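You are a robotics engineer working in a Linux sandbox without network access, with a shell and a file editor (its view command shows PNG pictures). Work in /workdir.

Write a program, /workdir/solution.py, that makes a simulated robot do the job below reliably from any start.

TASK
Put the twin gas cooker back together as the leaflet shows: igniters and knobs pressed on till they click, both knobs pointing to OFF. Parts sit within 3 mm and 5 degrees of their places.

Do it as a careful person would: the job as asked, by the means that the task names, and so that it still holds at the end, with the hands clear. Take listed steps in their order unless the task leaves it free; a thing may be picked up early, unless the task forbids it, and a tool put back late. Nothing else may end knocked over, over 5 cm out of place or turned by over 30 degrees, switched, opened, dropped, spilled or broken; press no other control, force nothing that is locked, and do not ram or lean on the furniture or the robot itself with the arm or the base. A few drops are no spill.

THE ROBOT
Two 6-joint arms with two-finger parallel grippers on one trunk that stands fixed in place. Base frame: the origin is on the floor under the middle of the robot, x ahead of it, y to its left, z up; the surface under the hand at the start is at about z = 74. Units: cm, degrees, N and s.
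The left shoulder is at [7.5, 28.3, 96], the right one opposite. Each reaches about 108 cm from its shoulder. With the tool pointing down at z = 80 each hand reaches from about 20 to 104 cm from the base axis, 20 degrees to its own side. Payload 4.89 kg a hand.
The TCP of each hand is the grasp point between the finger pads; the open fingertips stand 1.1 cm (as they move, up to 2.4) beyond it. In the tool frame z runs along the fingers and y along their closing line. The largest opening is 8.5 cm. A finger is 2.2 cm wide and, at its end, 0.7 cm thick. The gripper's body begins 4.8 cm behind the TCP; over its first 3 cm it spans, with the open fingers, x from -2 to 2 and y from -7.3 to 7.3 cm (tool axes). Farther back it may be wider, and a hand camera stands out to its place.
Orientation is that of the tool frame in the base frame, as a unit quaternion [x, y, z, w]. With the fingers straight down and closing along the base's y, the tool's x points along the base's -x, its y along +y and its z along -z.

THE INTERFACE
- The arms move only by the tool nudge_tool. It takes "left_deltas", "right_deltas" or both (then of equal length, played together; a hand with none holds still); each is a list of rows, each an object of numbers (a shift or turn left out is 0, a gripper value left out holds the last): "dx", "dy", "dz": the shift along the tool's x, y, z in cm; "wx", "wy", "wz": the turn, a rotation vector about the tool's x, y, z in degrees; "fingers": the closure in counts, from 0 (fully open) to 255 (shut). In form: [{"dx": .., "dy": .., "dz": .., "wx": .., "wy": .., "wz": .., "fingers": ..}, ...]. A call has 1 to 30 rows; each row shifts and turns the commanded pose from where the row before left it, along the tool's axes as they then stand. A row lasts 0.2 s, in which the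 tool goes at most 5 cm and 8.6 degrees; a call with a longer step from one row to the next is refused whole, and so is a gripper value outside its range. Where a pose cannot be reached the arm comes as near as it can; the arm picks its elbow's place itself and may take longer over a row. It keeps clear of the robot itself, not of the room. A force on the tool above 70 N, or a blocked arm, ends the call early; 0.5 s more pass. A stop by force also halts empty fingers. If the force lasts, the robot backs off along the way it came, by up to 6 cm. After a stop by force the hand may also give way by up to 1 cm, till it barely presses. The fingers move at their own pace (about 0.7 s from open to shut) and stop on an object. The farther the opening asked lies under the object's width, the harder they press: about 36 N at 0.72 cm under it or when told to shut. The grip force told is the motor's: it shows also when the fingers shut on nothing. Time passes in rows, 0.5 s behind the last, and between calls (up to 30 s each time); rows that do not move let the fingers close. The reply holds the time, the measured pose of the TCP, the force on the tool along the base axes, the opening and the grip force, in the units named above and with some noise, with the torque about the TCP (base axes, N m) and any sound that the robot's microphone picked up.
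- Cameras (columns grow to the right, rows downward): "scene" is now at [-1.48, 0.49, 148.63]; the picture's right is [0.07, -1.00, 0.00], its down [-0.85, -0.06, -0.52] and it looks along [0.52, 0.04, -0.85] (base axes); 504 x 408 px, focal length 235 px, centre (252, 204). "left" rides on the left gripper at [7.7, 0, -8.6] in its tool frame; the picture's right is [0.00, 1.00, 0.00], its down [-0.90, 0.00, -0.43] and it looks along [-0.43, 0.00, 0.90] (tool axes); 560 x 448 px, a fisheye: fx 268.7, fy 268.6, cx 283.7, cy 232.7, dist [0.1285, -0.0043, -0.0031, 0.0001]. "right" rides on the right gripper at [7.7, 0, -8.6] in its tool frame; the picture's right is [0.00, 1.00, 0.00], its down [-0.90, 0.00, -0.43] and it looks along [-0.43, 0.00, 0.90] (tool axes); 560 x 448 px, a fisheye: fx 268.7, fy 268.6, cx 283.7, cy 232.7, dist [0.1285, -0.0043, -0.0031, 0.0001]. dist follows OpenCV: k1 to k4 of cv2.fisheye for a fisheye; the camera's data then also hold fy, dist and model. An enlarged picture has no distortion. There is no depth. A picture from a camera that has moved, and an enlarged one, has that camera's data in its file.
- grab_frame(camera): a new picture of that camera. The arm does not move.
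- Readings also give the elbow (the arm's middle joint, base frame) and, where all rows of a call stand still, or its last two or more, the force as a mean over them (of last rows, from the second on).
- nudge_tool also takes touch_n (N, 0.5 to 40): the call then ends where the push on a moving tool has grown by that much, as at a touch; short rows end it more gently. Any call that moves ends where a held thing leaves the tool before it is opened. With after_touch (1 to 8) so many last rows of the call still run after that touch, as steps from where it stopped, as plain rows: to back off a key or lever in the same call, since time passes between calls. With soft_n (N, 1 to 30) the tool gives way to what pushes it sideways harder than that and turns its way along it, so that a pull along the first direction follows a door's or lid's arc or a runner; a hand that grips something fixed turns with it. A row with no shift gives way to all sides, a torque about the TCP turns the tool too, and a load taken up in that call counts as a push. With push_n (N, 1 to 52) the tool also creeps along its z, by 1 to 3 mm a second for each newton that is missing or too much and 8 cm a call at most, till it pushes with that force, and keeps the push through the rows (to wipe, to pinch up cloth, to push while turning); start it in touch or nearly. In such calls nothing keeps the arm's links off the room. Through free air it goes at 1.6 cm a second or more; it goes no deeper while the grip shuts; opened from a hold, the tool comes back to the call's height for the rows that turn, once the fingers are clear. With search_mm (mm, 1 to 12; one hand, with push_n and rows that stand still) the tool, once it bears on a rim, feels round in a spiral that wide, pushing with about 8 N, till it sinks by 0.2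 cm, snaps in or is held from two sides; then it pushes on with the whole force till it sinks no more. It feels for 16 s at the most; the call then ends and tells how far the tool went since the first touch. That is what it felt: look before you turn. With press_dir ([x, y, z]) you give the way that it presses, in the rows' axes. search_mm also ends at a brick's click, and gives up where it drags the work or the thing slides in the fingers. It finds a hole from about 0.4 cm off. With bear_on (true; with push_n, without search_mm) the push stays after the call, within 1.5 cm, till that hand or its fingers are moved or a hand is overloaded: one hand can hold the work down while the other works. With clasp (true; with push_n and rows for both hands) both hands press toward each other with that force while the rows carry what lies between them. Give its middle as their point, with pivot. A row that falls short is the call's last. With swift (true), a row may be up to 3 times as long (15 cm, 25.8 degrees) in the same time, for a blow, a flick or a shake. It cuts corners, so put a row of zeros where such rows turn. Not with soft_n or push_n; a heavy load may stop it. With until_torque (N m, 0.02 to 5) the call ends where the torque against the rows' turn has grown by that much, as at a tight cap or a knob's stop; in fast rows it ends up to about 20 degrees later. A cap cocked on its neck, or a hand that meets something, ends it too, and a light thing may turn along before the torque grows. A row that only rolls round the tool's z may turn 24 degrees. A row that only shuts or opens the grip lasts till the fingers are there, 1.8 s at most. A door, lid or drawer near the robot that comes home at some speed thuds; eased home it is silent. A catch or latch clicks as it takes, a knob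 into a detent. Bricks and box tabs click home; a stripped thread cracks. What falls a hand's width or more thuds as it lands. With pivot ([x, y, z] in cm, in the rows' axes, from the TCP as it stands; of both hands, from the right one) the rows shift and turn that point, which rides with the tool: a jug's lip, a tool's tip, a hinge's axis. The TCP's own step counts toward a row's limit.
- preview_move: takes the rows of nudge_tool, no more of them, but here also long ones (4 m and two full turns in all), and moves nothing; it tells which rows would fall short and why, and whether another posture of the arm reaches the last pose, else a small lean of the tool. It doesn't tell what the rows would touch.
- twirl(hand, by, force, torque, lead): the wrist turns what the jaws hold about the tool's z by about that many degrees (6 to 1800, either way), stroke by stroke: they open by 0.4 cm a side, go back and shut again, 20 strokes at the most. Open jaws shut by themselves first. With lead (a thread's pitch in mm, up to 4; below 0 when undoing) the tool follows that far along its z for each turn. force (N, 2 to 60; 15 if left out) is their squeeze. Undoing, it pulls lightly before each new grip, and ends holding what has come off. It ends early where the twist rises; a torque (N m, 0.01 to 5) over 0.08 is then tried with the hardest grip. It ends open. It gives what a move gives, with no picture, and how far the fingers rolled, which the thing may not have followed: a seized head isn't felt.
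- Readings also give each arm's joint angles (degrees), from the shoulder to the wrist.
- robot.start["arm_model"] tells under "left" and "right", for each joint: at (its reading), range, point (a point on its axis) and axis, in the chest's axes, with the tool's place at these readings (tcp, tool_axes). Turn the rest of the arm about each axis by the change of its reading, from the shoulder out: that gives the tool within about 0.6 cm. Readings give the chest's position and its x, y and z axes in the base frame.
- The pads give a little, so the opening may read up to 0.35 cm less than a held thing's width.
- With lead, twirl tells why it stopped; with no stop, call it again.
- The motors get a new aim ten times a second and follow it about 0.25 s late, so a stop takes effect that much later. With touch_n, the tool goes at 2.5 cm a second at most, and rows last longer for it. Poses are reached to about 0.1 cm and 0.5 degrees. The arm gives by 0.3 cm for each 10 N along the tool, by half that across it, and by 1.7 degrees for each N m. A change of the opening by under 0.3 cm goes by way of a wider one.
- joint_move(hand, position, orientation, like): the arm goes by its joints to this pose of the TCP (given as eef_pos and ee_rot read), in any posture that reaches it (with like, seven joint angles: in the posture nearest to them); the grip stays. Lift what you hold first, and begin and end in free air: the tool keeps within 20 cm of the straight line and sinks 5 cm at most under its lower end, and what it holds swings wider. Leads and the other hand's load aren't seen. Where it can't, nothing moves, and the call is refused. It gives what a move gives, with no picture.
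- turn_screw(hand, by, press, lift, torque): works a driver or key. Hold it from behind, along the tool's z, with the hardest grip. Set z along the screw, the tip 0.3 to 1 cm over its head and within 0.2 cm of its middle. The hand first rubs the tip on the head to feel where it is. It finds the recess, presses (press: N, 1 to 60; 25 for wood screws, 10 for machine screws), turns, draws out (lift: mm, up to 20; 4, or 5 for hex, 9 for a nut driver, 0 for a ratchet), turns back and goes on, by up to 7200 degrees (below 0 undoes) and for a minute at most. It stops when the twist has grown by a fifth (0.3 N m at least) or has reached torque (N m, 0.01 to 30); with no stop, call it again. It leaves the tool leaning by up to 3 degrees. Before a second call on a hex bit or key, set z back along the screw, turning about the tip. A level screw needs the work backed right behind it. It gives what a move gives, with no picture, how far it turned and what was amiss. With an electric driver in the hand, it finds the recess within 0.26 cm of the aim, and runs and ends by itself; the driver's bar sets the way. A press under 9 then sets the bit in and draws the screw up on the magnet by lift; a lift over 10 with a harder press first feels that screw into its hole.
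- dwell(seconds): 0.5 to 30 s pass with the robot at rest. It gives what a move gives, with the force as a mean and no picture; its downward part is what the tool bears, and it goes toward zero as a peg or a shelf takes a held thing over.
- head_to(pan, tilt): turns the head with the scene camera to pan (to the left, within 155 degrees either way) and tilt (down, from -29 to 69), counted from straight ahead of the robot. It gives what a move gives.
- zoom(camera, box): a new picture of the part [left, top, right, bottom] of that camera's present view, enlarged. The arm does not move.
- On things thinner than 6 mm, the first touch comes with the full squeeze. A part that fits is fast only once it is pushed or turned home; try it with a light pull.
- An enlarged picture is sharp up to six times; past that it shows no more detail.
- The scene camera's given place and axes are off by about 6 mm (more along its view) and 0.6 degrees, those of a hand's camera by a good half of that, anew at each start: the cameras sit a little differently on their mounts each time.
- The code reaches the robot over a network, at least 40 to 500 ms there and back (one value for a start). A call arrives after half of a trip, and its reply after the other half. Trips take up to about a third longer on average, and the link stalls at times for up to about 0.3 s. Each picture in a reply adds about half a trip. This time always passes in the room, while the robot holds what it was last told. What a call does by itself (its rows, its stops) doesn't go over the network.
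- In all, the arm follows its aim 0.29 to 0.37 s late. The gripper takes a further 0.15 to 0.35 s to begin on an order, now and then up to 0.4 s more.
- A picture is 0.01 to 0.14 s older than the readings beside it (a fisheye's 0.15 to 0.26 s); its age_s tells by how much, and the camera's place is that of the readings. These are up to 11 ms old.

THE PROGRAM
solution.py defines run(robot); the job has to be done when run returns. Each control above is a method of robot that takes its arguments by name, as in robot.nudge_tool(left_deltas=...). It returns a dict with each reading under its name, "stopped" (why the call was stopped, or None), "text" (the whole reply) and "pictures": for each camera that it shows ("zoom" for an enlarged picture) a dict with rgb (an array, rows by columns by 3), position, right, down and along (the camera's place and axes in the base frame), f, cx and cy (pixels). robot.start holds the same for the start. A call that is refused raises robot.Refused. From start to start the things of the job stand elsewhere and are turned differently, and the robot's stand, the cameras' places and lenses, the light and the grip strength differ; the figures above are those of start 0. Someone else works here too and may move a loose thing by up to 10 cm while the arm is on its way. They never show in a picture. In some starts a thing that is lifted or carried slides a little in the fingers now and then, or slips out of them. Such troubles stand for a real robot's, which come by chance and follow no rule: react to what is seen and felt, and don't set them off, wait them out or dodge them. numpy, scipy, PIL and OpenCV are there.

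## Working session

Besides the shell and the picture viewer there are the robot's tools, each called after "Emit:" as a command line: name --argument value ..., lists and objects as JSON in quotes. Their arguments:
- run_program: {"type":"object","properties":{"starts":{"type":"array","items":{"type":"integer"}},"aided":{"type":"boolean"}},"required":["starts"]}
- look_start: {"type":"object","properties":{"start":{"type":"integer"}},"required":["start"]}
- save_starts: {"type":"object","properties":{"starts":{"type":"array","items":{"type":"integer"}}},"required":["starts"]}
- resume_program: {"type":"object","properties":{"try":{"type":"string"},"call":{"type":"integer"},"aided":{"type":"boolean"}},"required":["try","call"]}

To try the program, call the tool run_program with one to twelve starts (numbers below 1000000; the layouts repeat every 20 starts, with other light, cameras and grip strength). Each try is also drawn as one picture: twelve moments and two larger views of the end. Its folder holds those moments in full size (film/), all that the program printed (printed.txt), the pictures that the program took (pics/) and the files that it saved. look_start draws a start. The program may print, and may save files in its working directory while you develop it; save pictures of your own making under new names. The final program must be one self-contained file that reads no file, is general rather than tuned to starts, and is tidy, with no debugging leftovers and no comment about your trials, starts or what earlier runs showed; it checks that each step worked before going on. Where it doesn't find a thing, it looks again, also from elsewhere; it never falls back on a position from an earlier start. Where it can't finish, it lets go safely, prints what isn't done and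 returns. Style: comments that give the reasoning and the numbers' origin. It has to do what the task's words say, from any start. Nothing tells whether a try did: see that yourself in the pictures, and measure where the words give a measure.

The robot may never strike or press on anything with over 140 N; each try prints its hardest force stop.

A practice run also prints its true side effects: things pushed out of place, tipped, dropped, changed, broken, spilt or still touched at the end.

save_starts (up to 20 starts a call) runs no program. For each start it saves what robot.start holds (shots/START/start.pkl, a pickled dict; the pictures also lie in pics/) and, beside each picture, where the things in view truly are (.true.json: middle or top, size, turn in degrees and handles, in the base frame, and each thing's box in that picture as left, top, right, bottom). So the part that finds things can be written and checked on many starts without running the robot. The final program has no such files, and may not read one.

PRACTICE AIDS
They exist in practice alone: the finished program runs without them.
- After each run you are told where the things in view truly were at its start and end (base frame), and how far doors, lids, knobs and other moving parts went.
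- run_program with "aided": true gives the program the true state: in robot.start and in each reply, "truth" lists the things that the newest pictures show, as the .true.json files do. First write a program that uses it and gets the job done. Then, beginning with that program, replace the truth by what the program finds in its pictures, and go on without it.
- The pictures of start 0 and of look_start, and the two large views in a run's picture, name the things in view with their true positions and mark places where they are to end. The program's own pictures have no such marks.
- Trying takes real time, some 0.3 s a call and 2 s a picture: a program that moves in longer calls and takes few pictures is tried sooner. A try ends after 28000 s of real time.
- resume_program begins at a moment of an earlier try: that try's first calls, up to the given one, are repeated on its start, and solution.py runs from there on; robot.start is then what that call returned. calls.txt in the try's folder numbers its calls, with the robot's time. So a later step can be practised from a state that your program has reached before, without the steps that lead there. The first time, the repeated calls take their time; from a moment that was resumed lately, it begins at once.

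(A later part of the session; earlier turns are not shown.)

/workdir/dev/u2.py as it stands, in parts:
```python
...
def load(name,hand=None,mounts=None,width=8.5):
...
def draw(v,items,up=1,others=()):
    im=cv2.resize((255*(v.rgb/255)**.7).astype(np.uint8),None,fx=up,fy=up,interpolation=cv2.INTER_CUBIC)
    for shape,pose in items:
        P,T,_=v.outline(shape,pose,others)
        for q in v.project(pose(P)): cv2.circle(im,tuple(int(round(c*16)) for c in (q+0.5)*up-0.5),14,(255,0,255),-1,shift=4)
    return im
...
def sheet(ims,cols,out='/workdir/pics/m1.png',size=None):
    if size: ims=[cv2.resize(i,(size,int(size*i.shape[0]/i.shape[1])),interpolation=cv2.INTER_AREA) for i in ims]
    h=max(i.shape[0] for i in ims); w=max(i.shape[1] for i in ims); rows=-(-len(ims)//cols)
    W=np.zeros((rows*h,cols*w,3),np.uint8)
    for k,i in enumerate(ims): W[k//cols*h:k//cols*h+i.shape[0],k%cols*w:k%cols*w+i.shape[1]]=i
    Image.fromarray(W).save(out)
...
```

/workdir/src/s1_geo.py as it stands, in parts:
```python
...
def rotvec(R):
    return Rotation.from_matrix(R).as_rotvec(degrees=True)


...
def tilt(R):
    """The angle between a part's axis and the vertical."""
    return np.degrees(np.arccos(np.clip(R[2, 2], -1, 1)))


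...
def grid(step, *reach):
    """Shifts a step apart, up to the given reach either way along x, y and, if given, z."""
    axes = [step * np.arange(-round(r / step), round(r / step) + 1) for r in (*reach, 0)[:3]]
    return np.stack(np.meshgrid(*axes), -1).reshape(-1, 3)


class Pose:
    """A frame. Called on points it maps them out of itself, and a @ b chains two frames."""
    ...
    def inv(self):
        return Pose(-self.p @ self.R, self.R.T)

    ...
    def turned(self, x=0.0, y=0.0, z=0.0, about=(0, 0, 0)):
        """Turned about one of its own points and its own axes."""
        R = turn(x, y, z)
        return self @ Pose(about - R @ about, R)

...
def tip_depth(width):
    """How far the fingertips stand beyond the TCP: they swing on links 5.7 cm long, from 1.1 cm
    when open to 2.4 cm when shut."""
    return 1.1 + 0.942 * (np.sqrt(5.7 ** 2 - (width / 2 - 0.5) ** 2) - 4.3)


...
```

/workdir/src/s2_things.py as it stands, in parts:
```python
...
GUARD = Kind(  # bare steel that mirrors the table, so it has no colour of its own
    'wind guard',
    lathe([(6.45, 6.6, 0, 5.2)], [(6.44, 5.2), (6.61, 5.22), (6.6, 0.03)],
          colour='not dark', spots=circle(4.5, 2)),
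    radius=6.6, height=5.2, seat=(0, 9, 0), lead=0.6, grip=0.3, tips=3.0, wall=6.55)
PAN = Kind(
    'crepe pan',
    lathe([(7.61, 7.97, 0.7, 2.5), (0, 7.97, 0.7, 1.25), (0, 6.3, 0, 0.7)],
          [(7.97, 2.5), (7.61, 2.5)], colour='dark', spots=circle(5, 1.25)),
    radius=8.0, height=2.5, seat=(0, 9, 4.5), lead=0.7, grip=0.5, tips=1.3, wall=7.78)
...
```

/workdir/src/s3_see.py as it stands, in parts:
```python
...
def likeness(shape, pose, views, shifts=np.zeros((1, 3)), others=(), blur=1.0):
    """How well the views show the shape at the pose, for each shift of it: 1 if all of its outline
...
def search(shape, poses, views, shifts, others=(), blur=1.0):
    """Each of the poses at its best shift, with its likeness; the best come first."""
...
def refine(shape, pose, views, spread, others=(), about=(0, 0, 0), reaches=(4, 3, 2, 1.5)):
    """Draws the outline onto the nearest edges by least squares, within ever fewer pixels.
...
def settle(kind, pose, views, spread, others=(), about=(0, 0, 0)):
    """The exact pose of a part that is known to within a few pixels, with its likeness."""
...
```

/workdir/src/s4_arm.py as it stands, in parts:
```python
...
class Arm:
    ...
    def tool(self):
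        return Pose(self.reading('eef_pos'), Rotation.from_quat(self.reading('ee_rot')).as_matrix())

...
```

Emit:
run_program --starts '[301,306,314,317]' --aided true

```text
start 301: the program ran to its end; ended at 761 s after 356 calls; force stops 0; side effects: none; picture: runs/015_start301/film.png
truly, at the start (base frame, cm): cooker body middle [50.7, 11.4, 77.2], turned -93.0 degrees; burner base middle [36.2, 37.2, 75.2], turned 73.0 degrees; flame ring middle [48.5, 38.4, 74.8], turned -153.0 degrees; burner cap middle [63.2, 38.8, 74.6], turned 123.0 degrees; wind guard middle [38.4, 56.4, 76.6], turned -47.0 degrees; crepe pan middle [58.4, 52.9, 75.2], turned -84.0 degrees; burner base middle [63.9, -17.7, 75.2], turned -116.0 degrees; flame ring middle [54.6, -18.3, 74.8], turned 100.0 degrees; burner cap middle [45.4, -12.8, 74.6], turned 43.0 degrees; wind guard middle [66.1, -31.3, 76.6], turned -8.0 degrees; crepe pan middle [38.7, -36.7, 75.2], turned 5.0 degrees; spark igniter middle [38.3, -19.2, 75.5], turned 58.0 degrees; gas knob middle [31.8, -6.0, 75.3], turned -1.0 degrees; spark igniter middle [30.9, 23.4, 75.5], turned 27.0 degrees; gas knob middle [32.6, 3.8, 75.3], turned 10.0 degrees; leaflet middle [77.9, 10.0, 87.3], turned -90.0 degrees
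truly, at the end (base frame, cm): cooker body middle [50.7, 11.4, 77.2], turned -93.0 degrees; wind guard middle [53.1, 20.3, 81.6], turned -106.0 degrees; crepe pan middle [53.0, 20.3, 84.7], turned -118.0 degrees; wind guard middle [52.2, 2.4, 81.6], turned 36.0 degrees; crepe pan middle [52.2, 2.3, 84.7], turned 62.0 degrees; gas knob middle [41.0, 2.9, 80.5], turned -93.0 degrees; gas knob middle [41.9, 20.9, 80.5], turned -93.0 degrees; bottle plate middle [42.5, -84.0, 75.7], turned -94.0 degrees
grip [18.4, 24.1]
cal left n=7 0.92 mount [ 0.26  0.01  0.32  0.15 -0.03 -0.11] err [ 0.02 -0.01  0.02] 0.0
cal right n=7 0.91 mount [-0.29 -0.12 -0.58 -0.09 -0.14 -0.24] err [ 0.03 -0.01 -0.  ] 0.0
Looking again: the burner base is not where it was seen.
SEARCH burner base gap 0.60
SEARCH burner base gap 0.88
stop ['press', 'push_home'] stopped in row 4 (left hand): it sank and bears again, or is held from two sides; the comm
The cooker is together.

start 306: the program ran to its end; ended at 911 s after 390 calls; force stops 0; side effects: none; picture: runs/015_start306/film.png
truly, at the start (base frame, cm): cooker body middle [57.5, 0.8, 77.2], turned -92.0 degrees; burner base middle [49.1, 28.9, 75.2], turned 158.0 degrees; flame ring middle [57.9, 26.6, 74.8], turned -36.0 degrees; burner cap middle [38.1, 31.8, 74.6], turned 136.0 degrees; wind guard middle [44.2, 45.5, 76.6], turned -5.0 degrees; crepe pan middle [62.3, 42.7, 75.2], turned -85.0 degrees; burner base middle [37.7, -25.1, 75.2], turned -47.0 degrees; flame ring middle [66.6, -26.6, 74.8], turned 119.0 degrees; burner cap middle [48.7, -24.3, 74.6], turned 88.0 degrees; wind guard middle [70.4, -43.9, 76.6], turned -89.0 degrees; crepe pan middle [44.9, -45.1, 75.2], turned -164.0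 degrees; spark igniter middle [40.5, 4.0, 75.5], turned -5.0 degrees; gas knob middle [36.6, -1.8, 75.3], turned -15.0 degrees; spark igniter middle [41.1, -15.7, 75.5], turned -23.0 degrees; gas knob middle [35.1, -17.1, 75.3], turned -164.0 degrees; leaflet middle [82.9, 0.0, 87.3], turned -90.0 degrees
truly, at the end (base frame, cm): cooker body middle [57.5, 0.8, 77.2], turned -92.0 degrees; wind guard middle [59.9, 9.8, 81.6], turned -73.0 degrees; crepe pan middle [59.8, 9.8, 84.7], turned -118.0 degrees; wind guard middle [59.3, -8.2, 81.6], turned -66.0 degrees; crepe pan middle [59.4, -8.2, 84.7], turned -118.0 degrees; gas knob middle [48.5, 10.1, 80.5], turned -91.0 degrees; gas knob middle [48.0, -7.9, 80.5], turned -91.0 degrees
grip [20.6, 19.9]
cal left n=7 0.91 mount [-0.27  0.15  0.02 -0.34 -0.21  0.09] err [ 0.01  0.04 -0.03] 0.5
cal right n=7 0.92 mount [ 0.13  0.27  0.41 -0.19  0.47  0.15] err [ 0.03  0.04 -0.02] 0.4
SEARCH burner base gap 0.45
stop ['press', 'push_home'] stopped in row 4 (right hand): it sank and bears again, or is held from two sides; the com
SEARCH burner base gap 0.92
stop ['press', 'push_home'] stopped in row 4 (left hand): it sank and bears again, or is held from two sides; the comm
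SEARCH wind guard gap 0.37
RETRY wind guard err [ 0.05 -0.12 -0.08] tilt 0.5/4 z [78.8, 85.2]
Looking again: the wind guard is not where it was seen.
stop ['move', 'travel'] stopped in row 8 (left hand): the held thing left the tool; the commanded pose is now the 
Looking again: the wind guard slipped out of the fingers.
The cooker is together.

start 314: the program ran to its end; ended at 885 s after 464 calls; force stops 0; side effects: none; picture: runs/015_start314/film.png
truly, at the start (base frame, cm): cooker body middle [47.7, 4.7, 77.2], turned -90.0 degrees; burner base middle [22.4, 9.4, 75.2], turned 9.0 degrees; flame ring middle [27.5, 27.7, 74.8], turned 68.0 degrees; burner cap middle [42.5, 31.0, 74.6], turned 41.0 degrees; wind guard middle [29.1, 47.9, 76.6], turned 155.0 degrees; crepe pan middle [53.0, 46.7, 75.2], turned -4.0 degrees; burner base middle [55.2, -25.8, 75.2], turned 143.0 degrees; flame ring middle [34.9, -23.4, 74.8], turned 145.0 degrees; burner cap middle [45.7, -26.6, 74.6], turned -158.0 degrees; wind guard middle [54.8, -43.6, 76.6], turned -49.0 degrees; crepe pan middle [28.8, -40.2, 75.2], turned -108.0 degrees; spark igniter middle [25.6, -0.3, 75.5], turned 161.0 degrees; gas knob middle [25.6, 19.5, 75.3], turned -94.0 degrees; spark igniter middle [33.8, -16.6, 75.5], turned -18.0 degrees; gas knob middle [30.3, 7.9, 75.3], turned -78.0 degrees; leaflet middle [72.8, 6.2, 87.3], turned -89.0 degrees
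truly, at the end (base frame, cm): cooker body middle [47.7, 4.7, 77.2], turned -90.0 degrees; wind guard middle [49.8, 13.7, 81.6], turned 53.0 degrees; crepe pan middle [49.8, 13.7, 84.7], turned -49.0 degrees; wind guard middle [49.7, -4.4, 81.6], turned 11.0 degrees; crepe pan middle [49.7, -4.4, 84.7], turned -79.0 degrees; gas knob middle [38.4, 13.7, 80.5], turned -90.0 degrees; gas knob middle [38.4, -4.3, 80.5], turned -90.0 degrees
grip [21.7, 21.4]
cal left n=7 0.91 mount [-0.24  0.11 -0.46  0.08 -0.21 -0.04] err [ 0.02 -0.03  0.03] -0.2
cal right n=7 0.91 mount [ 0.1   0.12 -0.24 -0.2   0.11  0.38] err [ 0.01 -0.03 -0.03] -0.1
SEARCH burner base gap 1.14
stop ['press', 'push_home'] stopped in row 4 (right hand): it sank and bears again, or is held from two sides; the com
Looking again: the fingers met something on their way down to the burner base.
Looking again: the fingers met something on their way down to the burner base.
SEARCH burner base gap 1.13
stop ['press', 'push_home'] stopped in row 4 (right hand): it sank and bears again, or is held from two sides; the com
SLIDE crepe pan
The cooker is together.

start 317: the program ran to its end; ended at 792 s after 380 calls; force stops 0; side effects: none; picture: runs/015_start317/film.png
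truly, at the start (base frame, cm): cooker body middle [57.5, 5.0, 77.2], turned -90.0 degrees; burner base middle [45.5, 37.2, 75.2], turned -15.0 degrees; flame ring middle [67.3, 28.2, 74.8], turned -131.0 degrees; burner cap middle [39.0, 21.9, 74.6], turned 89.0 degrees; wind guard middle [41.3, 49.3, 76.6], turned -179.0 degrees; crepe pan middle [64.4, 45.3, 75.2], turned 95.0 degrees; burner base middle [61.1, -20.6, 75.2], turned -75.0 degrees; flame ring middle [73.6, -20.8, 74.8], turned -94.0 degrees; burner cap middle [44.7, -22.8, 74.6], turned -179.0 degrees; wind guard middle [61.1, -35.8, 76.6], turned -79.0 degrees; crepe pan middle [42.2, -39.3, 75.2], turned 175.0 degrees; spark igniter middle [37.6, -10.3, 75.5], turned -19.0 degrees; gas knob middle [40.1, 15.1, 75.3], turned -180.0 degrees; spark igniter middle [39.0, 1.9, 75.5], turned 41.0 degrees; gas knob middle [52.4, -19.5, 75.3], turned -180.0 degrees; leaflet middle [82.9, 5.0, 87.3], turned -90.0 degrees
truly, at the end (base frame, cm): cooker body middle [57.5, 5.0, 77.2], turned -90.0 degrees; burner base middle [59.5, 14.0, 80.2], turned -10.0 degrees; flame ring middle [59.5, 14.0, 81.6], turned 139.0 degrees; burner cap middle [59.5, 13.9, 82.5], turned 89.0 degrees; wind guard middle [41.5, 49.0, 76.6], turned -179.0 degrees; crepe pan middle [64.4, 45.3, 75.2], turned 95.0 degrees; burner base middle [59.5, -4.0, 80.2], turned -77.0 degrees; flame ring middle [59.4, -4.0, 81.6], turned -155.0 degrees; burner cap middle [59.5, -3.9, 82.5], turned -162.0 degrees; wind guard middle [59.5, -3.8, 81.6], turned -47.0 degrees; crepe pan middle [42.2, -39.3, 75.2], turned 175.0 degrees; gas knob middle [40.1, 15.1, 75.3], turned -180.0 degrees; spark igniter middle [59.5, 9.7, 80.6], turned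 70.0 degrees; gas knob middle [52.4, -19.5, 75.3], turned -180.0 degrees
grip [36.3, 33.6]
cal left n=7 0.91 mount [ 0.16  0.05 -0.29 -0.19 -0.46 -0.07] err [-0.    0.03 -0.01] 0.0
cal right n=7 0.90 mount [0.3  0.2  0.04 0.1  0.27 0.09] err [ 0.02  0.01 -0.  ] -0.0
harder spark igniter 20 gap -0.05 clicked True
SEARCH burner base gap 0.37
SEARCH burner base gap 0.93
stop ['press', 'push_home'] stopped in row 4 (left hand): it sank and bears again, or is held from two sides; the comm
Looking again: the fingers missed the wind guard.
Looking again: the fingers missed the wind guard.
Looking again: the fingers missed the wind guard.
Looking again: the fingers missed the wind guard.
Looking again: the fingers missed the wind guard.
Looking again: the fingers missed the wind guard.
Looking again: the fingers missed the wind guard.
Not done: the left wind guard, the right crepe pan, the left crepe pan, the right gas knob, the left gas knob.
```

```bash
cd /workdir/runs; grep "grip/set_fingers" 015_start317/log.txt | tail -9 | cut -c1-170; for r in 301 306 314 317; do echo "#### $r"; grep -A26 "== burner base" 015_start$r/log.txt | grep -E "^(==|close|grasp|touch|pressed|released|end)|lower/move.*touch_n|press" | cut -c1-200; done
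```

```text
    grip/set_fingers l t 391.1 [39.12, 21.82, 76.2] y-30 t0.2 F [0.1, -0.3, 1.0] T [0.01, -0.01, -0.03] w 5.4   
    grip/set_fingers r t 422.2 [59.46, -41.88, 79.5] y-15 t0.1 F [0.6, -0.2, -0.2] T [0.01, 0.01, -0.06] w 0.48   
    grip/set_fingers l t 455.5 [36.62, 53.78, 79.48] y45 t0.1 F [0.4, -1.2, -0.4] T [0.04, 0.0, -0.01] w 0.51   
    grip/set_fingers l t 503.1 [36.57, 53.84, 79.43] y45 t0.1 F [-1.0, -0.5, 0.0] T [-0.03, 0.02, -0.07] w 0.51   
    grip/set_fingers l t 549.5 [36.7, 53.84, 79.31] y45 t0.2 F [-0.3, 1.6, 1.0] T [-0.1, 0.1, -0.03] w 0.5   
    grip/set_fingers l t 600.8 [36.54, 53.93, 79.39] y45 t0.1 F [-0.3, -0.4, 1.1] T [0.16, -0.24, 0.0] w 0.54   
    grip/set_fingers l t 652.0 [36.67, 53.88, 79.44] y45 t0.3 F [-0.6, 0.0, -0.3] T [-0.02, 0.0, -0.04] w 0.5   
    grip/set_fingers l t 701.7 [36.64, 53.81, 79.41] y45 t0.2 F [-0.5, -0.4, 2.0] T [-0.18, 0.06, 0.03] w 0.52   
    grip/set_fingers l t 753.0 [36.8, 53.74, 79.4] y45 t0.1 F [-1.1, -0.8, 0.6] T [-0.16, 0.05, -0.04] w 0.52   
#### 301
== burner base -1 right yaws 60 42 lean 0
close burner base 0.00 moved 1.67 err [-10.36   1.07   0.01] tilt 0.0/0 z [74.0, 76.4]
== burner base -1 right yaws 30 42 lean 0
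close burner base 0.97 moved 0.00 err [0.01 0.01 0.01] tilt 0.0/0 z [74.0, 76.4]
grasp burner base 0.82 change [-0.01  0.06  0.02] [-0.  -0.2 -0. ] err [-0.04  0.03  0.01] tilt 0.2/0 z [83.4, 85.8]
    lower/move r t 276.6 [52.3, 2.37, 82.7] y42 t0.2 F [-1.0, -0.5, -0.9] T [0.03, -0.04, -0.01] w 4.96 {'touch_n': 3} stopped in row 6 (right hand): the force on the tool changed by as muc 
touch gap 1.09
    push_home/press r t 278.3 [52.3, 2.35, 82.21] y42 t0.2 F [-1.4, 0.1, -0.6] T [-0.02, 0.03, -0.02] w 4.96 {'push_n': 5, 'soft_n': 2}  
    push_home/press r t 296.2 [52.26, 2.25, 81.59] y43 t0.5 F [-3.3, 11.8, 6.1] T [0.34, 0.19, 0.05] w 4.96 {'push_n': 10, 'search_mm': 4}  ['the right tool went since the first touch: [-0.05, -0.08, 
pressed gap -0.02 clicked False
released burner base 0.94 err [-0.05 -0.04 -0.03] tilt 0.3/0 z [79.0, 81.4]
end [-0.01 -0.03 -0.03] 0.3 46.0 clicked False
== burner base 1 left yaws -15 -48 lean 0
close burner base 0.97 moved 0.07 err [-0.07 -0.    0.01] tilt 0.0/0 z [74.0, 76.4]
grasp burner base 0.86 change [-0.02  0.05  0.05] [-0.  -0.1 -0. ] err [0.03 0.02 0.1 ] tilt 0.2/0 z [83.2, 85.7]
    lower/move l t 328.4 [53.2, 20.18, 82.6] y-48 t0.4 F [-0.4, 1.4, -0.4] T [0.03, 0.0, 0.01] w 5.22 {'touch_n': 3} stopped in row 5 (left hand): the force on the tool changed by as much 
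touch gap 1.20
    push_home/press l t 330.0 [53.19, 20.19, 82.28] y-48 t0.4 F [-1.3, 1.1, -0.7] T [0.02, -0.01, 0.05] w 5.22 {'push_n': 5, 'soft_n': 2}  
    push_home/press l t 337.0 [53.13, 20.27, 81.41] y-48 t1.0 F [2.0, 1.7, -0.4] T [-0.04, -0.02, 0.0] w 5.22 {'push_n': 10, 'search_mm': 4} stopped in row 4 (left hand): it sank and bears again, or i
pressed gap 0.01 clicked False
released burner base 0.96 err [0.03 0.04 0.06] tilt 0.2/0 z [79.0, 81.4]
end [-0.07  0.06  0.05] 0.2 -45.4 clicked False
#### 306
== burner base -1 right yaws -0 43 lean 0
close burner base 0.93 moved 0.04 err [ 0.09 -0.01 -0.03] tilt 0.0/0 z [74.0, 76.4]
grasp burner base 0.85 change [-0.06  0.07  0.03] [ 0.  -0.2  0. ] err [-0.02  0.02  0.01] tilt 0.2/0 z [83.4, 85.8]
    lower/move r t 246.5 [59.33, -8.14, 82.64] y43 t0.0 F [0.5, 0.1, -0.8] T [0.01, 0.03, 0.0] w 5.17 {'touch_n': 3} stopped in row 6 (right hand): the force on the tool changed by as muc 
touch gap 1.19
    push_home/press r t 248.3 [59.28, -8.16, 81.9] y43 t0.0 F [-0.8, 0.7, -1.6] T [-0.03, 0.01, 0.0] w 5.17 {'push_n': 5, 'soft_n': 2}  
    push_home/press r t 254.8 [59.33, -8.24, 81.45] y43 t0.3 F [-0.7, 0.1, 1.1] T [0.03, -0.03, 0.03] w 5.17 {'push_n': 10, 'search_mm': 4} stopped in row 4 (right hand): it sank and bears again, or i
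pressed gap -0.00 clicked False
released burner base 0.95 err [-0.02  0.05 -0.  ] tilt 0.4/0 z [79.0, 81.4]
end [ 0.   -0.02  0.03] 0.4 44.3 clicked False
== burner base 1 left yaws -0 -47 lean 0
close burner base 0.94 moved 0.08 err [ 0.04  0.01 -0.03] tilt 0.0/0 z [74.0, 76.4]
grasp burner base 0.83 change [-0.04 -0.01  0.01] [-0.  -0.3  0. ] err [-0.01  0.11 -0.03] tilt 0.4/0 z [83.3, 85.7]
    lower/move l t 290.4 [59.93, 9.64, 82.78] y-46 t0.3 F [-0.5, 0.8, -0.6] T [-0.01, 0.06, 0.02] w 5.14 {'touch_n': 3} stopped in row 5 (left hand): the force on the tool changed by as much 
touch gap 1.18
    push_home/press l t 292.3 [59.85, 9.67, 82.52] y-46 t0.3 F [-1.6, 0.7, -1.0] T [0.0, 0.05, 0.01] w 5.14 {'push_n': 5, 'soft_n': 2}  
    push_home/press l t 304.0 [59.83, 9.75, 81.55] y-47 t0.7 F [0.3, 0.0, 0.2] T [-0.02, -0.04, 0.02] w 5.14 {'push_n': 10, 'search_mm': 4} stopped in row 4 (left hand): it sank and bears again, or is
pressed gap -0.05 clicked False
released burner base 0.95 err [-0.01  0.02 -0.02] tilt 0.3/0 z [79.0, 81.4]
end [0.02 0.05 0.01] 0.3 -45.2 clicked False
#### 314
== burner base -1 right yaws -0 45 lean 0
close burner base 0.97 moved 0.01 err [-0.06 -0.03 -0.  ] tilt 0.0/0 z [74.0, 76.4]
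grasp burner base 0.80 change [-0.01 -0.09 -0.  ] [-0.  -0.1  0. ] err [-0.03  0.02  0.04] tilt 0.3/0 z [83.3, 85.8]
    lower/move r t 237.4 [49.78, -4.38, 82.73] y45 t0.2 F [-0.7, 0.5, -0.9] T [0.01, 0.08, 0.02] w 4.97 {'touch_n': 3} stopped in row 6 (right hand): the force on the tool changed by as muc 
touch gap 1.17
    push_home/press r t 239.2 [49.76, -4.37, 82.7] y45 t0.3 F [-3.5, -0.8, 2.9] T [-0.01, 0.11, 0.03] w 4.97 {'push_n': 5, 'soft_n': 2}  
    push_home/press r t 242.4 [49.66, -4.36, 81.52] y45 t0.8 F [-0.5, -0.4, 0.6] T [0.04, 0.01, 0.0] w 4.97 {'push_n': 10, 'search_mm': 4} stopped in row 4 (right hand): it sank and bears again, or is
pressed gap -0.04 clicked False
released burner base 0.95 err [-0.   -0.05 -0.03] tilt 0.3/0 z [79.0, 81.4]
end [ 0.   -0.01 -0.03] 0.3 44.8 clicked False
== burner base 1 right yaws 60 45 lean 0
close burner base 0.97 moved 0.08 err [-0.01 -0.01 -0.  ] tilt 0.0/0 z [74.0, 76.4]
== burner base 1 right yaws 60 45 lean 0
close burner base 0.97 moved 0.05 err [ 0.02  0.   -0.  ] tilt 0.0/0 z [74.0, 76.4]
== burner base 1 right yaws 60 45 lean 0
close burner base 0.97 moved 0.06 err [ 0.01 -0.02 -0.  ] tilt 0.0/0 z [74.0, 76.4]
grasp burner base 0.82 change [-0.   -0.17  0.01] [ 0.  -0.1 -0. ] err [-0.02 -0.01 -0.03] tilt 0.1/0 z [83.6, 86.0]
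    lower/move r t 388.6 [49.87, 13.72, 83.14] y45 t0.1 F [0.7, -0.3, -1.2] T [0.01, -0.01, 0.01] w 5.22 {'touch_n': 3} stopped in row 6 (right hand): the force on the tool changed by as muc 
touch gap 1.27
    push_home/press r t 390.3 [49.79, 13.71, 83.0] y45 t0.1 F [-0.2, -1.1, 3.6] T [-0.03, 0.07, 0.04] w 5.22 {'push_n': 5, 'soft_n': 2}  
    push_home/press r t 393.1 [49.74, 13.66, 81.75] y45 t0.7 F [-0.3, 0.2, 0.6] T [0.03, 0.0, 0.02] w 5.22 {'push_n': 10, 'search_mm': 4} stopped in row 4 (right hand): it sank and bears again, or is 
pressed gap -0.12 clicked False
released burner base 0.89 err [-0.05 -0.04 -0.04] tilt 0.3/0 z [79.0, 81.4]
end [ 0.01 -0.01 -0.03] 0.3 44.9 clicked False
== flame ring -1 right yaws 15 30 lean 0
#### 317
== burner base -1 right yaws 45 45 lean 0
close burner base 0.96 moved 0.03 err [ 0.03 -0.02 -0.  ] tilt 0.0/0 z [74.0, 76.4]
grasp burner base 0.84 change [-0.01  0.07  0.03] [-0.  -0.2  0. ] err [-0.01 -0.04  0.07] tilt 0.2/0 z [83.3, 85.7]
    lower/move r t 207.9 [59.46, -3.93, 82.79] y45 t0.1 F [-0.8, 0.0, -0.6] T [0.04, 0.03, -0.01] w 5.16 {'touch_n': 3} stopped in row 6 (right hand): the force on the tool changed by as muc 
touch gap 1.20
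    push_home/press r t 209.5 [59.45, -3.96, 81.96] y45 t0.1 F [-0.4, -0.5, -1.2] T [-0.01, 0.0, 0.0] w 5.16 {'push_n': 5, 'soft_n': 2}  
    push_home/press r t 227.0 [59.47, -4.07, 81.53] y42 t1.4 F [0.9, 3.3, 6.5] T [0.18, 0.06, 0.04] w 5.16 {'push_n': 10, 'search_mm': 4}  ['the right tool went since the first touch: [0.01, -0.13, -0
pressed gap -0.06 clicked False
released burner base 0.94 err [-0.01  0.   -0.02] tilt 0.4/0 z [79.0, 81.4]
end [-0.02 -0.01 -0.02] 0.4 41.9 clicked False
== burner base 1 left yaws -45 -45 lean 0
close burner base 0.97 moved 0.08 err [ 0.06 -0.   -0.  ] tilt 0.0/0 z [74.0, 76.4]
grasp burner base 0.85 change [-0.02 -0.01  0.03] [-0.  -0.2  0. ] err [ 0.04  0.07 -0.01] tilt 0.2/0 z [83.5, 85.9]
    lower/move l t 257.4 [59.65, 13.99, 82.84] y-45 t0.3 F [-1.0, -0.3, -0.8] T [0.01, 0.0, -0.01] w 5.05 {'touch_n': 3} stopped in row 6 (left hand): the force on the tool changed by as much 
touch gap 1.23
    push_home/press l t 259.0 [59.6, 13.98, 82.54] y-45 t0.2 F [-0.8, -0.1, -1.9] T [-0.02, 0.01, -0.01] w 4.94 {'push_n': 5, 'soft_n': 2}  
    push_home/press l t 271.6 [59.5, 13.98, 81.67] y-46 t2.8 F [-0.4, -0.2, 0.0] T [0.05, 0.01, 0.0] w 4.94 {'push_n': 10, 'search_mm': 4} stopped in row 4 (left hand): it sank and bears again, or is 
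pressed gap 0.06 clicked False
released burner base 0.96 err [ 0.    0.03 -0.  ] tilt 0.3/0 z [79.0, 81.4]
end [-0.01  0.01  0.  ] 0.3 -45.5 clicked False
```

```bash
cd /workdir/runs; grep -B22 -A32 "SEARCH wind" 015_start306/log.txt | cut -c1-210 | grep -v " pic "; grep -B7 "SETBACK the fingers met" 015_start314/log.txt | cut -c1-330
```

```text
released burner cap 0.98 err [ 0.02 -0.   -0.  ] tilt 0.4/0 z [81.9, 83.0]
end [-0.15 -0.07  0.05] 0.4 -30.2 clicked False
    travel/move l t 466.4 [44.91, 51.9, 106.06] y0 t0.4 F [-0.3, -0.2, 0.5] T [0.03, 0.03, -0.02] w 6.25   
== wind guard -1 right yaws -15 13 lean 0
    travel/move r t 471.8 [68.78, -49.82, 85.02] y-15 t0.1 F [0.3, -0.2, 0.0] T [-0.01, -0.01, -0.03] w 1.88   
close wind guard 0.94 moved 0.32 err [ 0.02 -0.   -0.03] tilt 0.0/0 z [74.0, 79.2]
    grip/move r t 474.4 [68.81, -50.22, 82.05] y-15 t0.1 F [-0.1, -0.2, 0.0] T [0.01, -0.02, -0.03] w 1.88   
    grip/move r t 477.5 [68.77, -50.22, 79.4] y-15 t0.1 F [0.5, 0.2, -0.9] T [0.04, 0.02, -0.01] w 1.88 {'touch_n': 5}  
    grip/set_fingers r t 479.3 [68.78, -50.22, 79.41] y-15 t0.0 F [-0.4, -0.4, 0.9] T [0.08, 0.23, 0.03] w 0.42   
grasp wind guard 0.83 change [ 0.31 -0.11  0.24] [-1.6 -2.6  0. ] err [-0.01 -0.09  0.21] tilt 3.1/0 z [74.0, 79.2]
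    lift/move r t 482.5 [68.71, -50.21, 81.06] y-15 t2.8 F [0.0, 0.1, -0.9] T [-0.11, -0.01, -0.02] w 0.42   
    travel/move r t 489.8 [60.86, -14.59, 87.72] y13 t3.0 F [-0.2, 0.6, -2.4] T [-0.13, 0.0, 0.0] w 0.29   
grasp wind guard 0.88 change [ 0.03 -0.11 -0.54] [-1.4  0.5 -0. ] err [ 0.05 -0.13  0.06] tilt 1.5/2 z [81.8, 87.6]
cooker 0.73 -> 0.74 shift 0.13
    lower/move r t 493.5 [60.74, -14.46, 85.51] y13 t3.7 F [-0.5, -0.6, -1.5] T [-0.13, -0.02, 0.0] w 0.29   
    lower/move r t 495.2 [60.77, -14.64, 85.22] y13 t3.7 F [0.4, 0.8, -1.8] T [-0.13, -0.01, -0.03] w 0.29 {'touch_n': 3} stopped in row 4 (right hand): the force on the tool changed by as muc 
touch gap 0.84
    push_home/press r t 497.1 [60.78, -14.65, 84.79] y13 t3.4 F [-1.0, -3.3, 1.9] T [-0.25, -0.1, 0.03] w 0.31 {'push_n': 5, 'soft_n': 2}  
SEARCH wind guard gap 0.37
    push_home/press r t 509.1 [60.41, -15.58, 84.7] y13 t3.6 F [1.8, 0.3, 3.9] T [0.03, -0.21, -0.02] w 0.3 {'push_n': 10, 'search_mm': 4}  ['the right tool went since the first touch: [-0.37, -0.93, -0.08]']
pressed gap 0.35 clicked False
RETRY wind guard err [ 0.05 -0.12 -0.08] tilt 0.5/4 z [78.8, 85.2]
    lift/move r t 511.2 [60.25, -15.63, 86.36] y13 t3.7 F [0.2, -0.1, -2.2] T [-0.13, -0.03, 0.04] w 0.3   
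    travel/move r t 513.3 [60.76, -14.5, 88.03] y14 t3.5 F [-0.2, -0.2, -1.5] T [-0.12, -0.04, -0.02] w 0.3   
grasp wind guard 0.85 change [0.11 0.15 0.08] [ 2.  -1.6  0. ] err [ 0.03 -0.01  0.08] tilt 2.5/2 z [82.2, 88.2]
cooker 0.80 -> 0.82 shift 0.04
    lower/move r t 516.9 [60.69, -14.78, 85.57] y14 t3.6 F [-0.5, 0.0, -1.8] T [-0.11, -0.02, 0.0] w 0.3   
    lower/move r t 519.0 [60.75, -14.61, 84.69] y14 t3.7 F [0.0, -0.3, -1.5] T [-0.13, -0.03, -0.01] w 0.3 {'touch_n': 3} stopped in row 6 (right hand): the force on the tool changed by as muc 
touch gap 0.15
    push_home/press r t 520.9 [60.76, -14.61, 84.67] y14 t3.6 F [-1.8, 1.0, 3.4] T [-0.06, -0.1, 0.02] w 0.3 {'push_n': 5, 'soft_n': 2}  
pressed gap 0.14 clicked False
    install/release r t 522.5 [60.77, -14.61, 84.67] y14 t3.6 F [-1.3, 0.0, 2.0] T [-0.06, -0.08, 0.0] w 0.3 {'soft_n': 1}  
    let_go/set_fingers r t 524.5 [60.76, -14.63, 84.7] y14 t3.7 F [-0.2, -0.1, -0.3] T [0.02, 0.01, -0.04] w 1.2   
    release/move r t 526.4 [60.76, -14.62, 90.16] y13 t4.3 F [-0.5, -0.4, -0.5] T [0.0, 0.05, 0.0] w 1.2   
released wind guard 0.93 err [ 0.03 -0.03  0.06] tilt 0.1/0 z [79.0, 84.2]
end [-0.04  0.    0.09] 0.1 15.3 clicked False
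    travel/move r t 531.8 [45.21, -51.89, 105.86] y0 t0.3 F [-0.5, 0.0, -0.8] T [0.03, 0.01, 0.02] w 1.2   
== wind guard 1 left yaws 30 -17 lean 0
    travel/move l t 536.1 [41.04, 51.21, 85.1] y30 t0.2 F [0.1, 0.0, 0.2] T [-0.02, 0.01, 0.01] w 1.87   
close wind guard 0.16 moved 1.61 err [-3.9  -6.24 -0.03] tilt 0.0/0 z [74.0, 79.2]
SETBACK the wind guard is not where it was seen
    back_off/move l t 539.5 [40.86, 51.07, 93.96] y30 t0.2 F [-0.3, -0.1, 0.3] T [0.03, 0.01, 0.01] w 1.87   
    travel/move l t 544.4 [59.58, 36.72, 109.88] y-0 t10.3 F [-0.1, -0.8, 0.5] T [0.0, -0.03, 0.02] w 8.5   
    travel/move l t 549.5 [49.91, 10.16, 94.85] y-1 t0.2 F [-0.4, 0.6, -0.6] T [0.01, 0.01, 0.02] w 8.5   
    travel/move l t 554.9 [44.95, 51.98, 105.94] y-0 t0.1 F [0.0, -0.8, 0.9] T [0.0, 0.0, -0.04] w 8.5   
end [ 0.   -0.01 -0.03] 0.3 44.8 clicked False
== burner base 1 right yaws 60 45 lean 0
    travel/move r t 252.7 [22.59, 9.35, 81.96] y60 t0.4 F [0.0, -0.3, 0.6] T [0.01, 0.0, 0.01] w 6.8   
    pic 031_approach_
close burner base 0.97 moved 0.08 err [-0.01 -0.01 -0.  ] tilt 0.0/0 z [74.0, 76.4]
    grip/move r t 255.0 [22.5, 9.47, 78.92] y60 t0.3 F [-0.3, 0.2, 0.2] T [-0.03, -0.01, -0.01] w 6.8   
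    grip/move r t 257.8 [22.3, 9.45, 77.12] y60 t0.3 F [-0.6, 1.0, 0.0] T [0.0, 0.01, 0.0] w 6.8 {'touch_n': 5}  
SETBACK the fingers met something on their way down to the burner base
--
found wind guard 0.84 [ 54.7 -43.3  74. ]
== burner base 1 right yaws 60 45 lean 0
    travel/move r t 312.1 [22.62, 9.58, 82.05] y60 t0.3 F [0.6, 0.1, 0.4] T [-0.02, 0.02, -0.02] w 6.82   
    pic 036_approach_
close burner base 0.97 moved 0.05 err [ 0.02  0.   -0.  ] tilt 0.0/0 z [74.0, 76.4]
    grip/move r t 314.6 [22.46, 9.4, 79.24] y60 t0.3 F [-1.0, 0.4, 1.2] T [0.03, 0.01, -0.02] w 6.82   
    grip/move r t 317.4 [22.43, 9.45, 76.98] y60 t0.3 F [-0.9, -0.3, 0.3] T [0.0, -0.02, 0.0] w 6.82 {'touch_n': 5}  
SETBACK the fingers met something on their way down to the burner base
```

```bash
cd /workdir/runs; grep -hE "^grasp (wind|crepe)" 015_start*/log.txt | cut -c1-150; grep -h -A8 "== guard" 01[13]_*/log.txt | grep -c "truth over"; grep -h -A12 "== guard" 01[13]_*/log.txt | grep "truth over" | awk '{print $7}' | sort | uniq -c; cd ../dev; cat > t22.py <<'E'
from u2 import *
ims=[]
for f in sorted(glob.glob('../runs/015_start306/*study_grasp_guard.png'))[:6]:
    v=load(f); p=Pose(v.raw['load'][0],np.array(v.raw['load'][1]))
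    ims.append(draw(v,[(GUARD.shape,p)],1))
sheet(ims[:4],2)
E
python3 t22.py
```

```text
grasp wind guard 0.83 change [ 0.2  -0.04  0.21] [-0.7 -3.5 -0. ] err [ 0.19 -0.17  0.21] tilt 3.5/0 z [74.0, 79.2]
grasp wind guard 0.79 change [-0.09  0.11 -0.26] [1.9 0.5 0. ] err [ 0.22 -0.04  0.02] tilt 2.1/2 z [82.0, 87.9]
grasp wind guard 0.64 change [ 0.41 -0.13 -0.03] [-2.3 -6.1 -0. ] err [-0.13 -0.12 -0.04] tilt 6.5/0 z [74.0, 79.2]
grasp wind guard 0.61 change [ 0.11  0.13 -0.23] [ 1.9 -0.5 -0. ] err [-0.22  0.11 -0.23] tilt 2.4/5 z [81.7, 88.4]
grasp crepe pan 0.94 change [-0.   0.  -0.1] [-0.4  0.1 -0. ] err [-0.06 -0.02 -0.04] tilt 0.4/0 z [74.0, 76.5]
grasp crepe pan 0.91 change [ 0.01 -0.07  0.1 ] [-1.4  0.  -0. ] err [ 0.01  0.05 -0.12] tilt 49.0/50 z [74.0, 91.2]
grasp crepe pan 0.96 change [-0.    0.03  0.1 ] [ 0.3 -0.3  0. ] err [-0.04  0.01 -0.08] tilt 50.9/51 z [84.6, 102.2]
grasp crepe pan 0.83 change [ 0.12  0.16 -0.93] [ 3.8 -2.1  0. ] err [ 0.21  0.23 -0.98] tilt 4.3/0 z [74.0, 76.5]
grasp crepe pan 0.79 change [ 0.02 -0.23  0.89] [-6.6  2.5  0. ] err [ 0.25  0.22 -0.15] tilt 54.2/57 z [74.1, 93.4]
grasp crepe pan 0.80 change [ 0.   -0.    0.05] [-0.3 -0.1 -0. ] err [ 0.27  0.05 -0.05] tilt 60.5/63 z [83.9, 104.0]
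grasp wind guard 0.83 change [ 0.31 -0.11  0.24] [-1.6 -2.6  0. ] err [-0.01 -0.09  0.21] tilt 3.1/0 z [74.0, 79.2]
grasp wind guard 0.88 change [ 0.03 -0.11 -0.54] [-1.4  0.5 -0. ] err [ 0.05 -0.13  0.06] tilt 1.5/2 z [81.8, 87.6]
grasp wind guard 0.85 change [0.11 0.15 0.08] [ 2.  -1.6  0. ] err [ 0.03 -0.01  0.08] tilt 2.5/2 z [82.2, 88.2]
grasp wind guard 0.85 change [0.16 0.01 0.11] [ 0.2 -3.1  0. ] err [0.14 0.11 0.08] tilt 3.1/0 z [74.0, 79.2]
grasp wind guard 0.93 change [-0.06 -0.11 -0.21] [-1.7  0.4 -0. ] err [ 0.14 -0.17 -0.24] tilt 1.8/0 z [74.0, 79.2]
grasp wind guard 0.86 change [0.06 0.14 0.07] [ 1.9 -1.1  0. ] err [-0.06 -0.1  -0.15] tilt 2.3/2 z [82.4, 88.4]
grasp crepe pan 0.76 change [ 0.28  0.23 -0.74] [ 5.7 -5.8 -0. ] err [-0.09  0.02 -0.83] tilt 8.1/0 z [74.0, 76.5]
grasp crepe pan 0.70 change [-0.11 -0.16  0.9 ] [-6.3  3.2 -0. ] err [-0.28 -0.06 -0.05] tilt 52.1/52 z [73.9, 92.8]
grasp crepe pan 0.84 change [0.21 0.1  0.22] [ 1.6 -3.1 -0. ] err [-0.   -0.24  0.11] tilt 60.0/58 z [83.6, 103.8]
grasp crepe pan 0.94 change [-0.03 -0.05 -0.23] [-1.5 -0.   0. ] err [-0.03 -0.16 -0.3 ] tilt 1.5/0 z [74.0, 76.5]
grasp crepe pan 0.95 change [-0.03 -0.07  0.08] [-1.3  0.5 -0. ] err [-0.09  0.2  -0.28] tilt 56.3/58 z [74.6, 91.8]
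grasp crepe pan 0.91 change [0.01 0.03 0.1 ] [ 0.3 -0.4 -0. ] err [-0.02  0.12 -0.21] tilt 57.6/59 z [85.1, 102.4]
grasp wind guard 0.94 change [-0.02 -0.01  0.  ] [ 0.1 -0.2 -0. ] err [-0.02  0.05  0.  ] tilt 0.2/0 z [74.0, 79.2]
grasp wind guard 0.88 change [-0.01 -0.01 -0.11] [0.1 0.2 0. ] err [ 0.03  0.04 -0.02] tilt 0.3/1 z [82.4, 87.8]
grasp wind guard 0.79 change [ 0.02  0.13 -0.16] [ 2.1 -2.1  0. ] err [-0.03  0.26 -0.17] tilt 3.0/0 z [74.0, 79.2]
grasp wind guard 0.75 change [-0.3  -0.02 -0.3 ] [-0.3  3.3  0. ] err [ 0.14  0.12 -0.43] tilt 3.3/3 z [82.0, 88.4]
grasp crepe pan 0.81 change [ 0.16  0.24 -0.64] [ 5.8 -3.3 -0. ] err [ 0.17 -0.14 -0.7 ] tilt 6.7/0 z [74.0, 76.5]
grasp crepe pan 0.90 change [ 0.03  0.01 -0.17] [-0.1 -0.6 -0. ] err [-0.02 -0.08 -0.17] tilt 0.8/0 z [74.0, 76.5]
grasp crepe pan 0.90 change [0.03 0.04 0.07] [-0.1  0.2 -0. ] err [-0.03  0.03 -0.1 ] tilt 55.3/55 z [73.8, 92.0]
grasp crepe pan 0.93 change [-0.    0.04  0.08] [-0.1  0.   0. ] err [-0.01 -0.03  0.02] tilt 55.6/56 z [84.6, 102.7]
grasp crepe pan 0.85 change [-0.08  0.06 -0.21] [1.5 0.2 0. ] err [-0.1   0.15 -0.27] tilt 1.6/0 z [74.0, 76.5]
grasp crepe pan 0.94 change [-0.01 -0.04  0.1 ] [-0.5 -0.4 -0. ] err [ 0.03 -0.1  -0.17] tilt 55.4/56 z [74.0, 92.2]
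grasp crepe pan 0.95 change [ 0.01 -0.03  0.08] [-0.2 -0.3 -0. ] err [-0.03 -0.05 -0.11] tilt 55.5/56 z [84.6, 102.8]
grasp wind guard 0.75 change [-0.08  0.12  0.05] [1.7 0.3 0. ] err [ 0.11 -0.24  0.05] tilt 1.7/0 z [74.0, 79.2]
grasp wind guard 0.79 change [-0.24  0.01 -0.11] [ 0.2  3.  -0. ] err [ 0.09 -0.16  0.03] tilt 2.9/2 z [82.3, 88.0]
0
      7 0
     13 1
```

View /workdir/pics/m1.png

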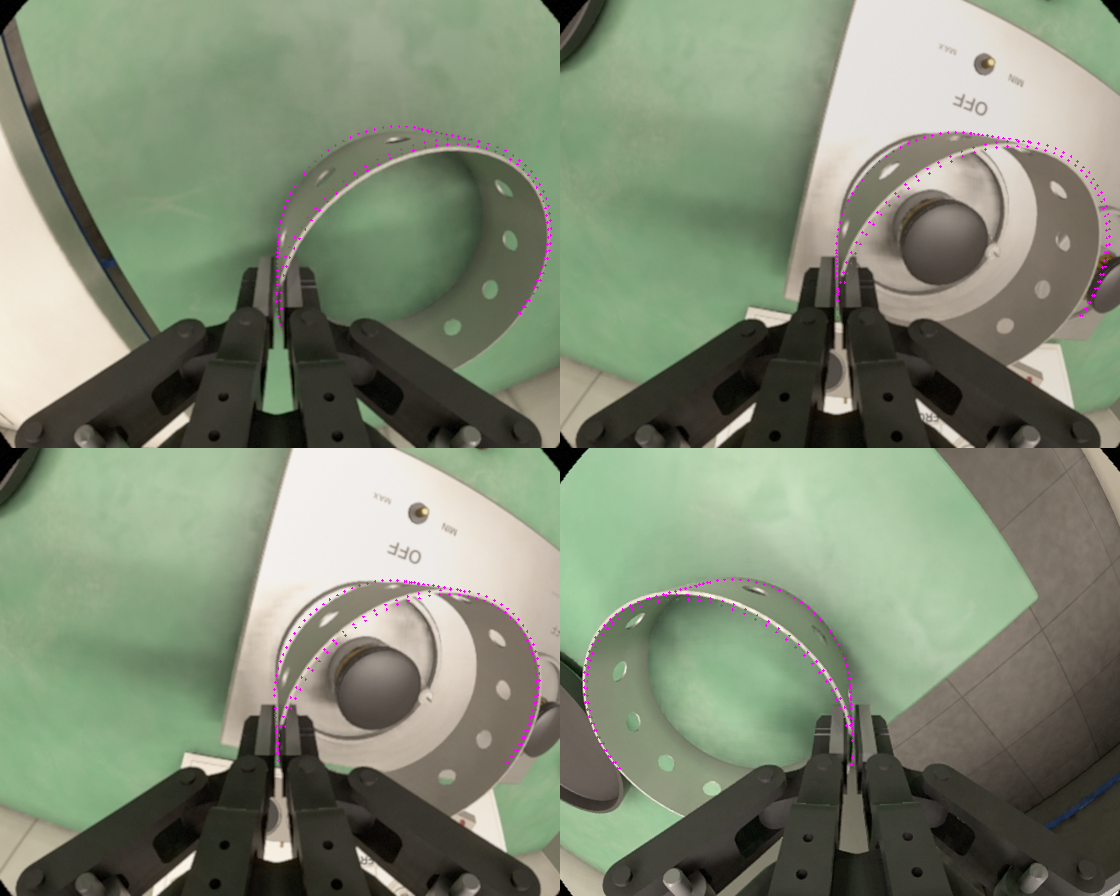

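```bash
cd /workdir/dev; sed -i 's/\[(6.44, 5.2), (6.61, 5.22), (6.6, 0.03)\]/[(6.44, 5.2), (6.61, 5.22), (6.6, 0.03), (6.44, 0.03)]/' ../src/s2_things.py; cat > t23.py <<'E'
from u2 import *
ims=[]
for kind,n in ((GUARD,'guard'),(PAN,'pan')):
  for r in sorted(glob.glob('../runs/015_*')):
    for f in sorted(glob.glob(r+f'/*study_grasp_{n}.png')):
        v=load(f); p=Pose(v.raw['load'][0],np.array(v.raw['load'][1])); ck=[t for t in v.truth if t['name']=='cooker body']
        t=min([t for t in v.truth if t['name']==kind.name],key=lambda t:np.linalg.norm(t['centre']-p.p))
        if t['tilt']==0 and t['foot_top_z'][0]<74.1:
            q=search(kind.shape,[p],[v],grid(.1,1.2,1.2),(),1.5)[0][1]; s,q=settle(kind,q,[v],(.3,.3,0,0,0)); g=v.tool.inv()@q; tag='table'
        else:
            pinch=g.inv()([0,0,tip_depth(kind.grip)-.6]); side=np.sign(pinch[1]); t0=time.time()
            p=v.tool@g
            if kind is PAN and tag=='table': p=p.turned(x=5.5*side,about=pinch)
            poses=[p.turned(side*a,b,c,about=pinch) for a in range(-4,5,2) for b in (-3,0,3) for c in range(-4,5,2)]
            res=search(kind.shape,poses,[v],grid(.15,0,0,.45)@v.tool.R.T)
            fits=[refine(kind.shape,q,[v],(.05,.05,.15,2,2,2),(),pinch)[0] for _,q in res[:5]]
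            s,q=max([(likeness(kind.shape,q,[v])[0],q) for q in fits],key=lambda a:a[0]); g=v.tool.inv()@q; tag='air %.1fs'%(time.time()-t0)
        print(f[-32:-22],n,tag,'%.2f'%s,'chg',(p.inv()@q).p,rotvec(p.R.T@q.R),'err',q([0,0,kind.height/2])-t['centre'],'tilt %.1f/%d'%(tilt(q.R),t['tilt']))
        if kind is PAN: ims.append(draw(v,[(kind.shape,q)],1))
sheet([ims[k] for k in (0,2,3,5)],2)
E
python3 t23.py
```

```text
art301/057 guard table 0.90 chg [-0.18  0.1   0.  ] [0. 0. 0.] err [ 0.01 -0.01  0.01] tilt 0.0/0
art301/058 guard air 0.2s 0.91 chg [ 0.14  0.1  -0.29] [ 1.32 -2.04 -0.14] err [ 0.04  0.02 -0.21] tilt 2.6/2
art301/062 guard table 0.96 chg [ 0.34 -0.06  0.  ] [0. 0. 0.] err [-0.    0.04  0.01] tilt 0.0/0
art301/063 guard air 0.2s 0.88 chg [ 0.24  0.03 -0.09] [ 0.59 -3.06  0.4 ] err [-0.01  0.03 -0.07] tilt 4.3/5
art306/052 guard table 0.90 chg [0.23 0.03 0.  ] [0. 0. 0.] err [ 0.05 -0.03 -0.03] tilt 0.0/0
art306/053 guard air 0.2s 0.91 chg [ 0.08 -0.02 -0.44] [-0.38 -0.96 -0.14] err [ 0.02  0.   -0.08] tilt 2.0/2
art306/055 guard air 0.2s 0.90 chg [0.12 0.   0.09] [ 0.   -2.25  0.25] err [-0.    0.05 -0.04] tilt 2.7/2
art306/064 guard table 0.89 chg [-0.15 -0.02  0.  ] [0. 0. 0.] err [ 0.03 -0.03 -0.03] tilt 0.0/0
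art306/070 guard table 0.91 chg [-0.06  0.12  0.  ] [0. 0. 0.] err [ 0.03 -0.07 -0.03] tilt 0.0/0
art306/071 guard air 0.2s 0.88 chg [ 0.02  0.01 -0.09] [ 0.19 -0.04  0.17] err [-0.04 -0.01 -0.08] tilt 2.0/2
art314/062 guard table 0.91 chg [-0.04 -0.01  0.  ] [0. 0. 0.] err [-0.03  0.05 -0.  ] tilt 0.0/0
art314/063 guard air 0.2s 0.88 chg [ 0.01  0.06 -0.03] [ 0.79 -0.11 -0.01] err [-0.    0.06  0.06] tilt 0.8/1
art314/067 guard table 0.92 chg [-0.31 -0.13  0.  ] [0. 0. 0.] err [-0.   -0.02 -0.  ] tilt 0.0/0
art314/068 guard air 0.2s 0.84 chg [-0.16 -0.01 -0.17] [-0.27  1.57  0.59] err [-0.09  0.13 -0.11] tilt 4.4/3
art317/052 guard table 0.90 chg [-0.18  0.25  0.  ] [0. 0. 0.] err [ 0.06 -0.01 -0.  ] tilt 0.0/0
art317/053 guard air 0.2s 0.91 chg [ 0.05  0.1  -0.28] [ 1.45 -0.43 -0.17] err [ 0.04  0.07 -0.19] tilt 0.9/2
start301/0 pan table 0.93 chg [0.   0.07 0.  ] [0. 0. 0.] err [-0.04  0.04  0.06] tilt 0.0/0
start301/0 pan air 0.2s 0.92 chg [ 0.01 -0.08  0.08] [-1.29 -0.06  0.03] err [ 0.    0.02 -0.02] tilt 49.5/50
start301/0 pan air 0.2s 0.95 chg [-0.   -0.01  0.04] [-0.06 -0.09 -0.05] err [-0.04  0.01 -0.04] tilt 51.0/51
start301/0 pan table 0.95 chg [-0.22  0.04  0.  ] [0. 0. 0.] err [-0.03  0.05 -0.04] tilt 0.0/0
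start301/0 pan air 0.1s 0.95 chg [0.07 0.01 0.12] [-0.08 -1.33  0.11] err [ 0.02 -0.02  0.05] tilt 56.9/57
start301/0 pan air 0.2s 0.94 chg [ 0.04 -0.1   0.01] [-1.6  -0.19  0.27] err [-0.04 -0.04  0.05] tilt 61.9/63
start306/0 pan table 0.92 chg [0.31 0.15 0.  ] [0. 0. 0.] err [ 0.07  0.03 -0.08] tilt 0.0/0
start306/0 pan air 0.2s 0.96 chg [ 0.13 -0.1   0.03] [-1.56 -2.44  0.43] err [ 0.03  0.02 -0.05] tilt 51.2/52
start306/0 pan air 0.2s 0.96 chg [-0.04  0.   -0.03] [ 0.51  0.34 -0.18] err [-0.05  0.09 -0.06] tilt 57.9/58
start306/0 pan table 0.98 chg [-0.04  0.15  0.  ] [0. 0. 0.] err [-0.08 -0.01 -0.08] tilt 0.0/0
start306/0 pan air 0.1s 0.98 chg [0.   0.03 0.29] [-0.52 -0.63 -0.14] err [-0.03 -0.03  0.16] tilt 58.5/58
start306/0 pan air 0.2s 0.96 chg [0.03 0.02 0.11] [-0.02 -0.7   0.05] err [-0.09 -0.13  0.22] tilt 59.6/59
start314/0 pan table 0.88 chg [-0.12  0.04  0.  ] [0. 0. 0.] err [ 0.01  0.01 -0.05] tilt 0.0/0
start314/0 pan table 0.97 chg [0.03 0.19 0.  ] [0. 0. 0.] err [-0.01  0.1  -0.01] tilt 0.2/0
start314/0 pan air 0.2s 0.92 chg [ 0.06 -0.11 -0.03] [-1.59  0.09  0.46] err [ 0.    0.01 -0.01] tilt 53.9/55
start314/0 pan air 0.2s 0.93 chg [-0.02  0.01 -0.04] [ 0.83  0.12 -0.14] err [-0.02  0.02  0.  ] tilt 55.2/56
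start314/0 pan table 0.92 chg [-0.08 -0.12  0.  ] [0. 0. 0.] err [-0.06  0.01 -0.05] tilt 0.0/0
start314/0 pan air 0.2s 0.96 chg [ 0.05 -0.01  0.18] [ 0.25 -1.61  0.09] err [0.01 0.08 0.1 ] tilt 56.3/56
start314/0 pan air 0.1s 0.95 chg [-0.05  0.02 -0.12] [0.23 1.32 0.02] err [-0.02 -0.02  0.02] tilt 55.9/56
```

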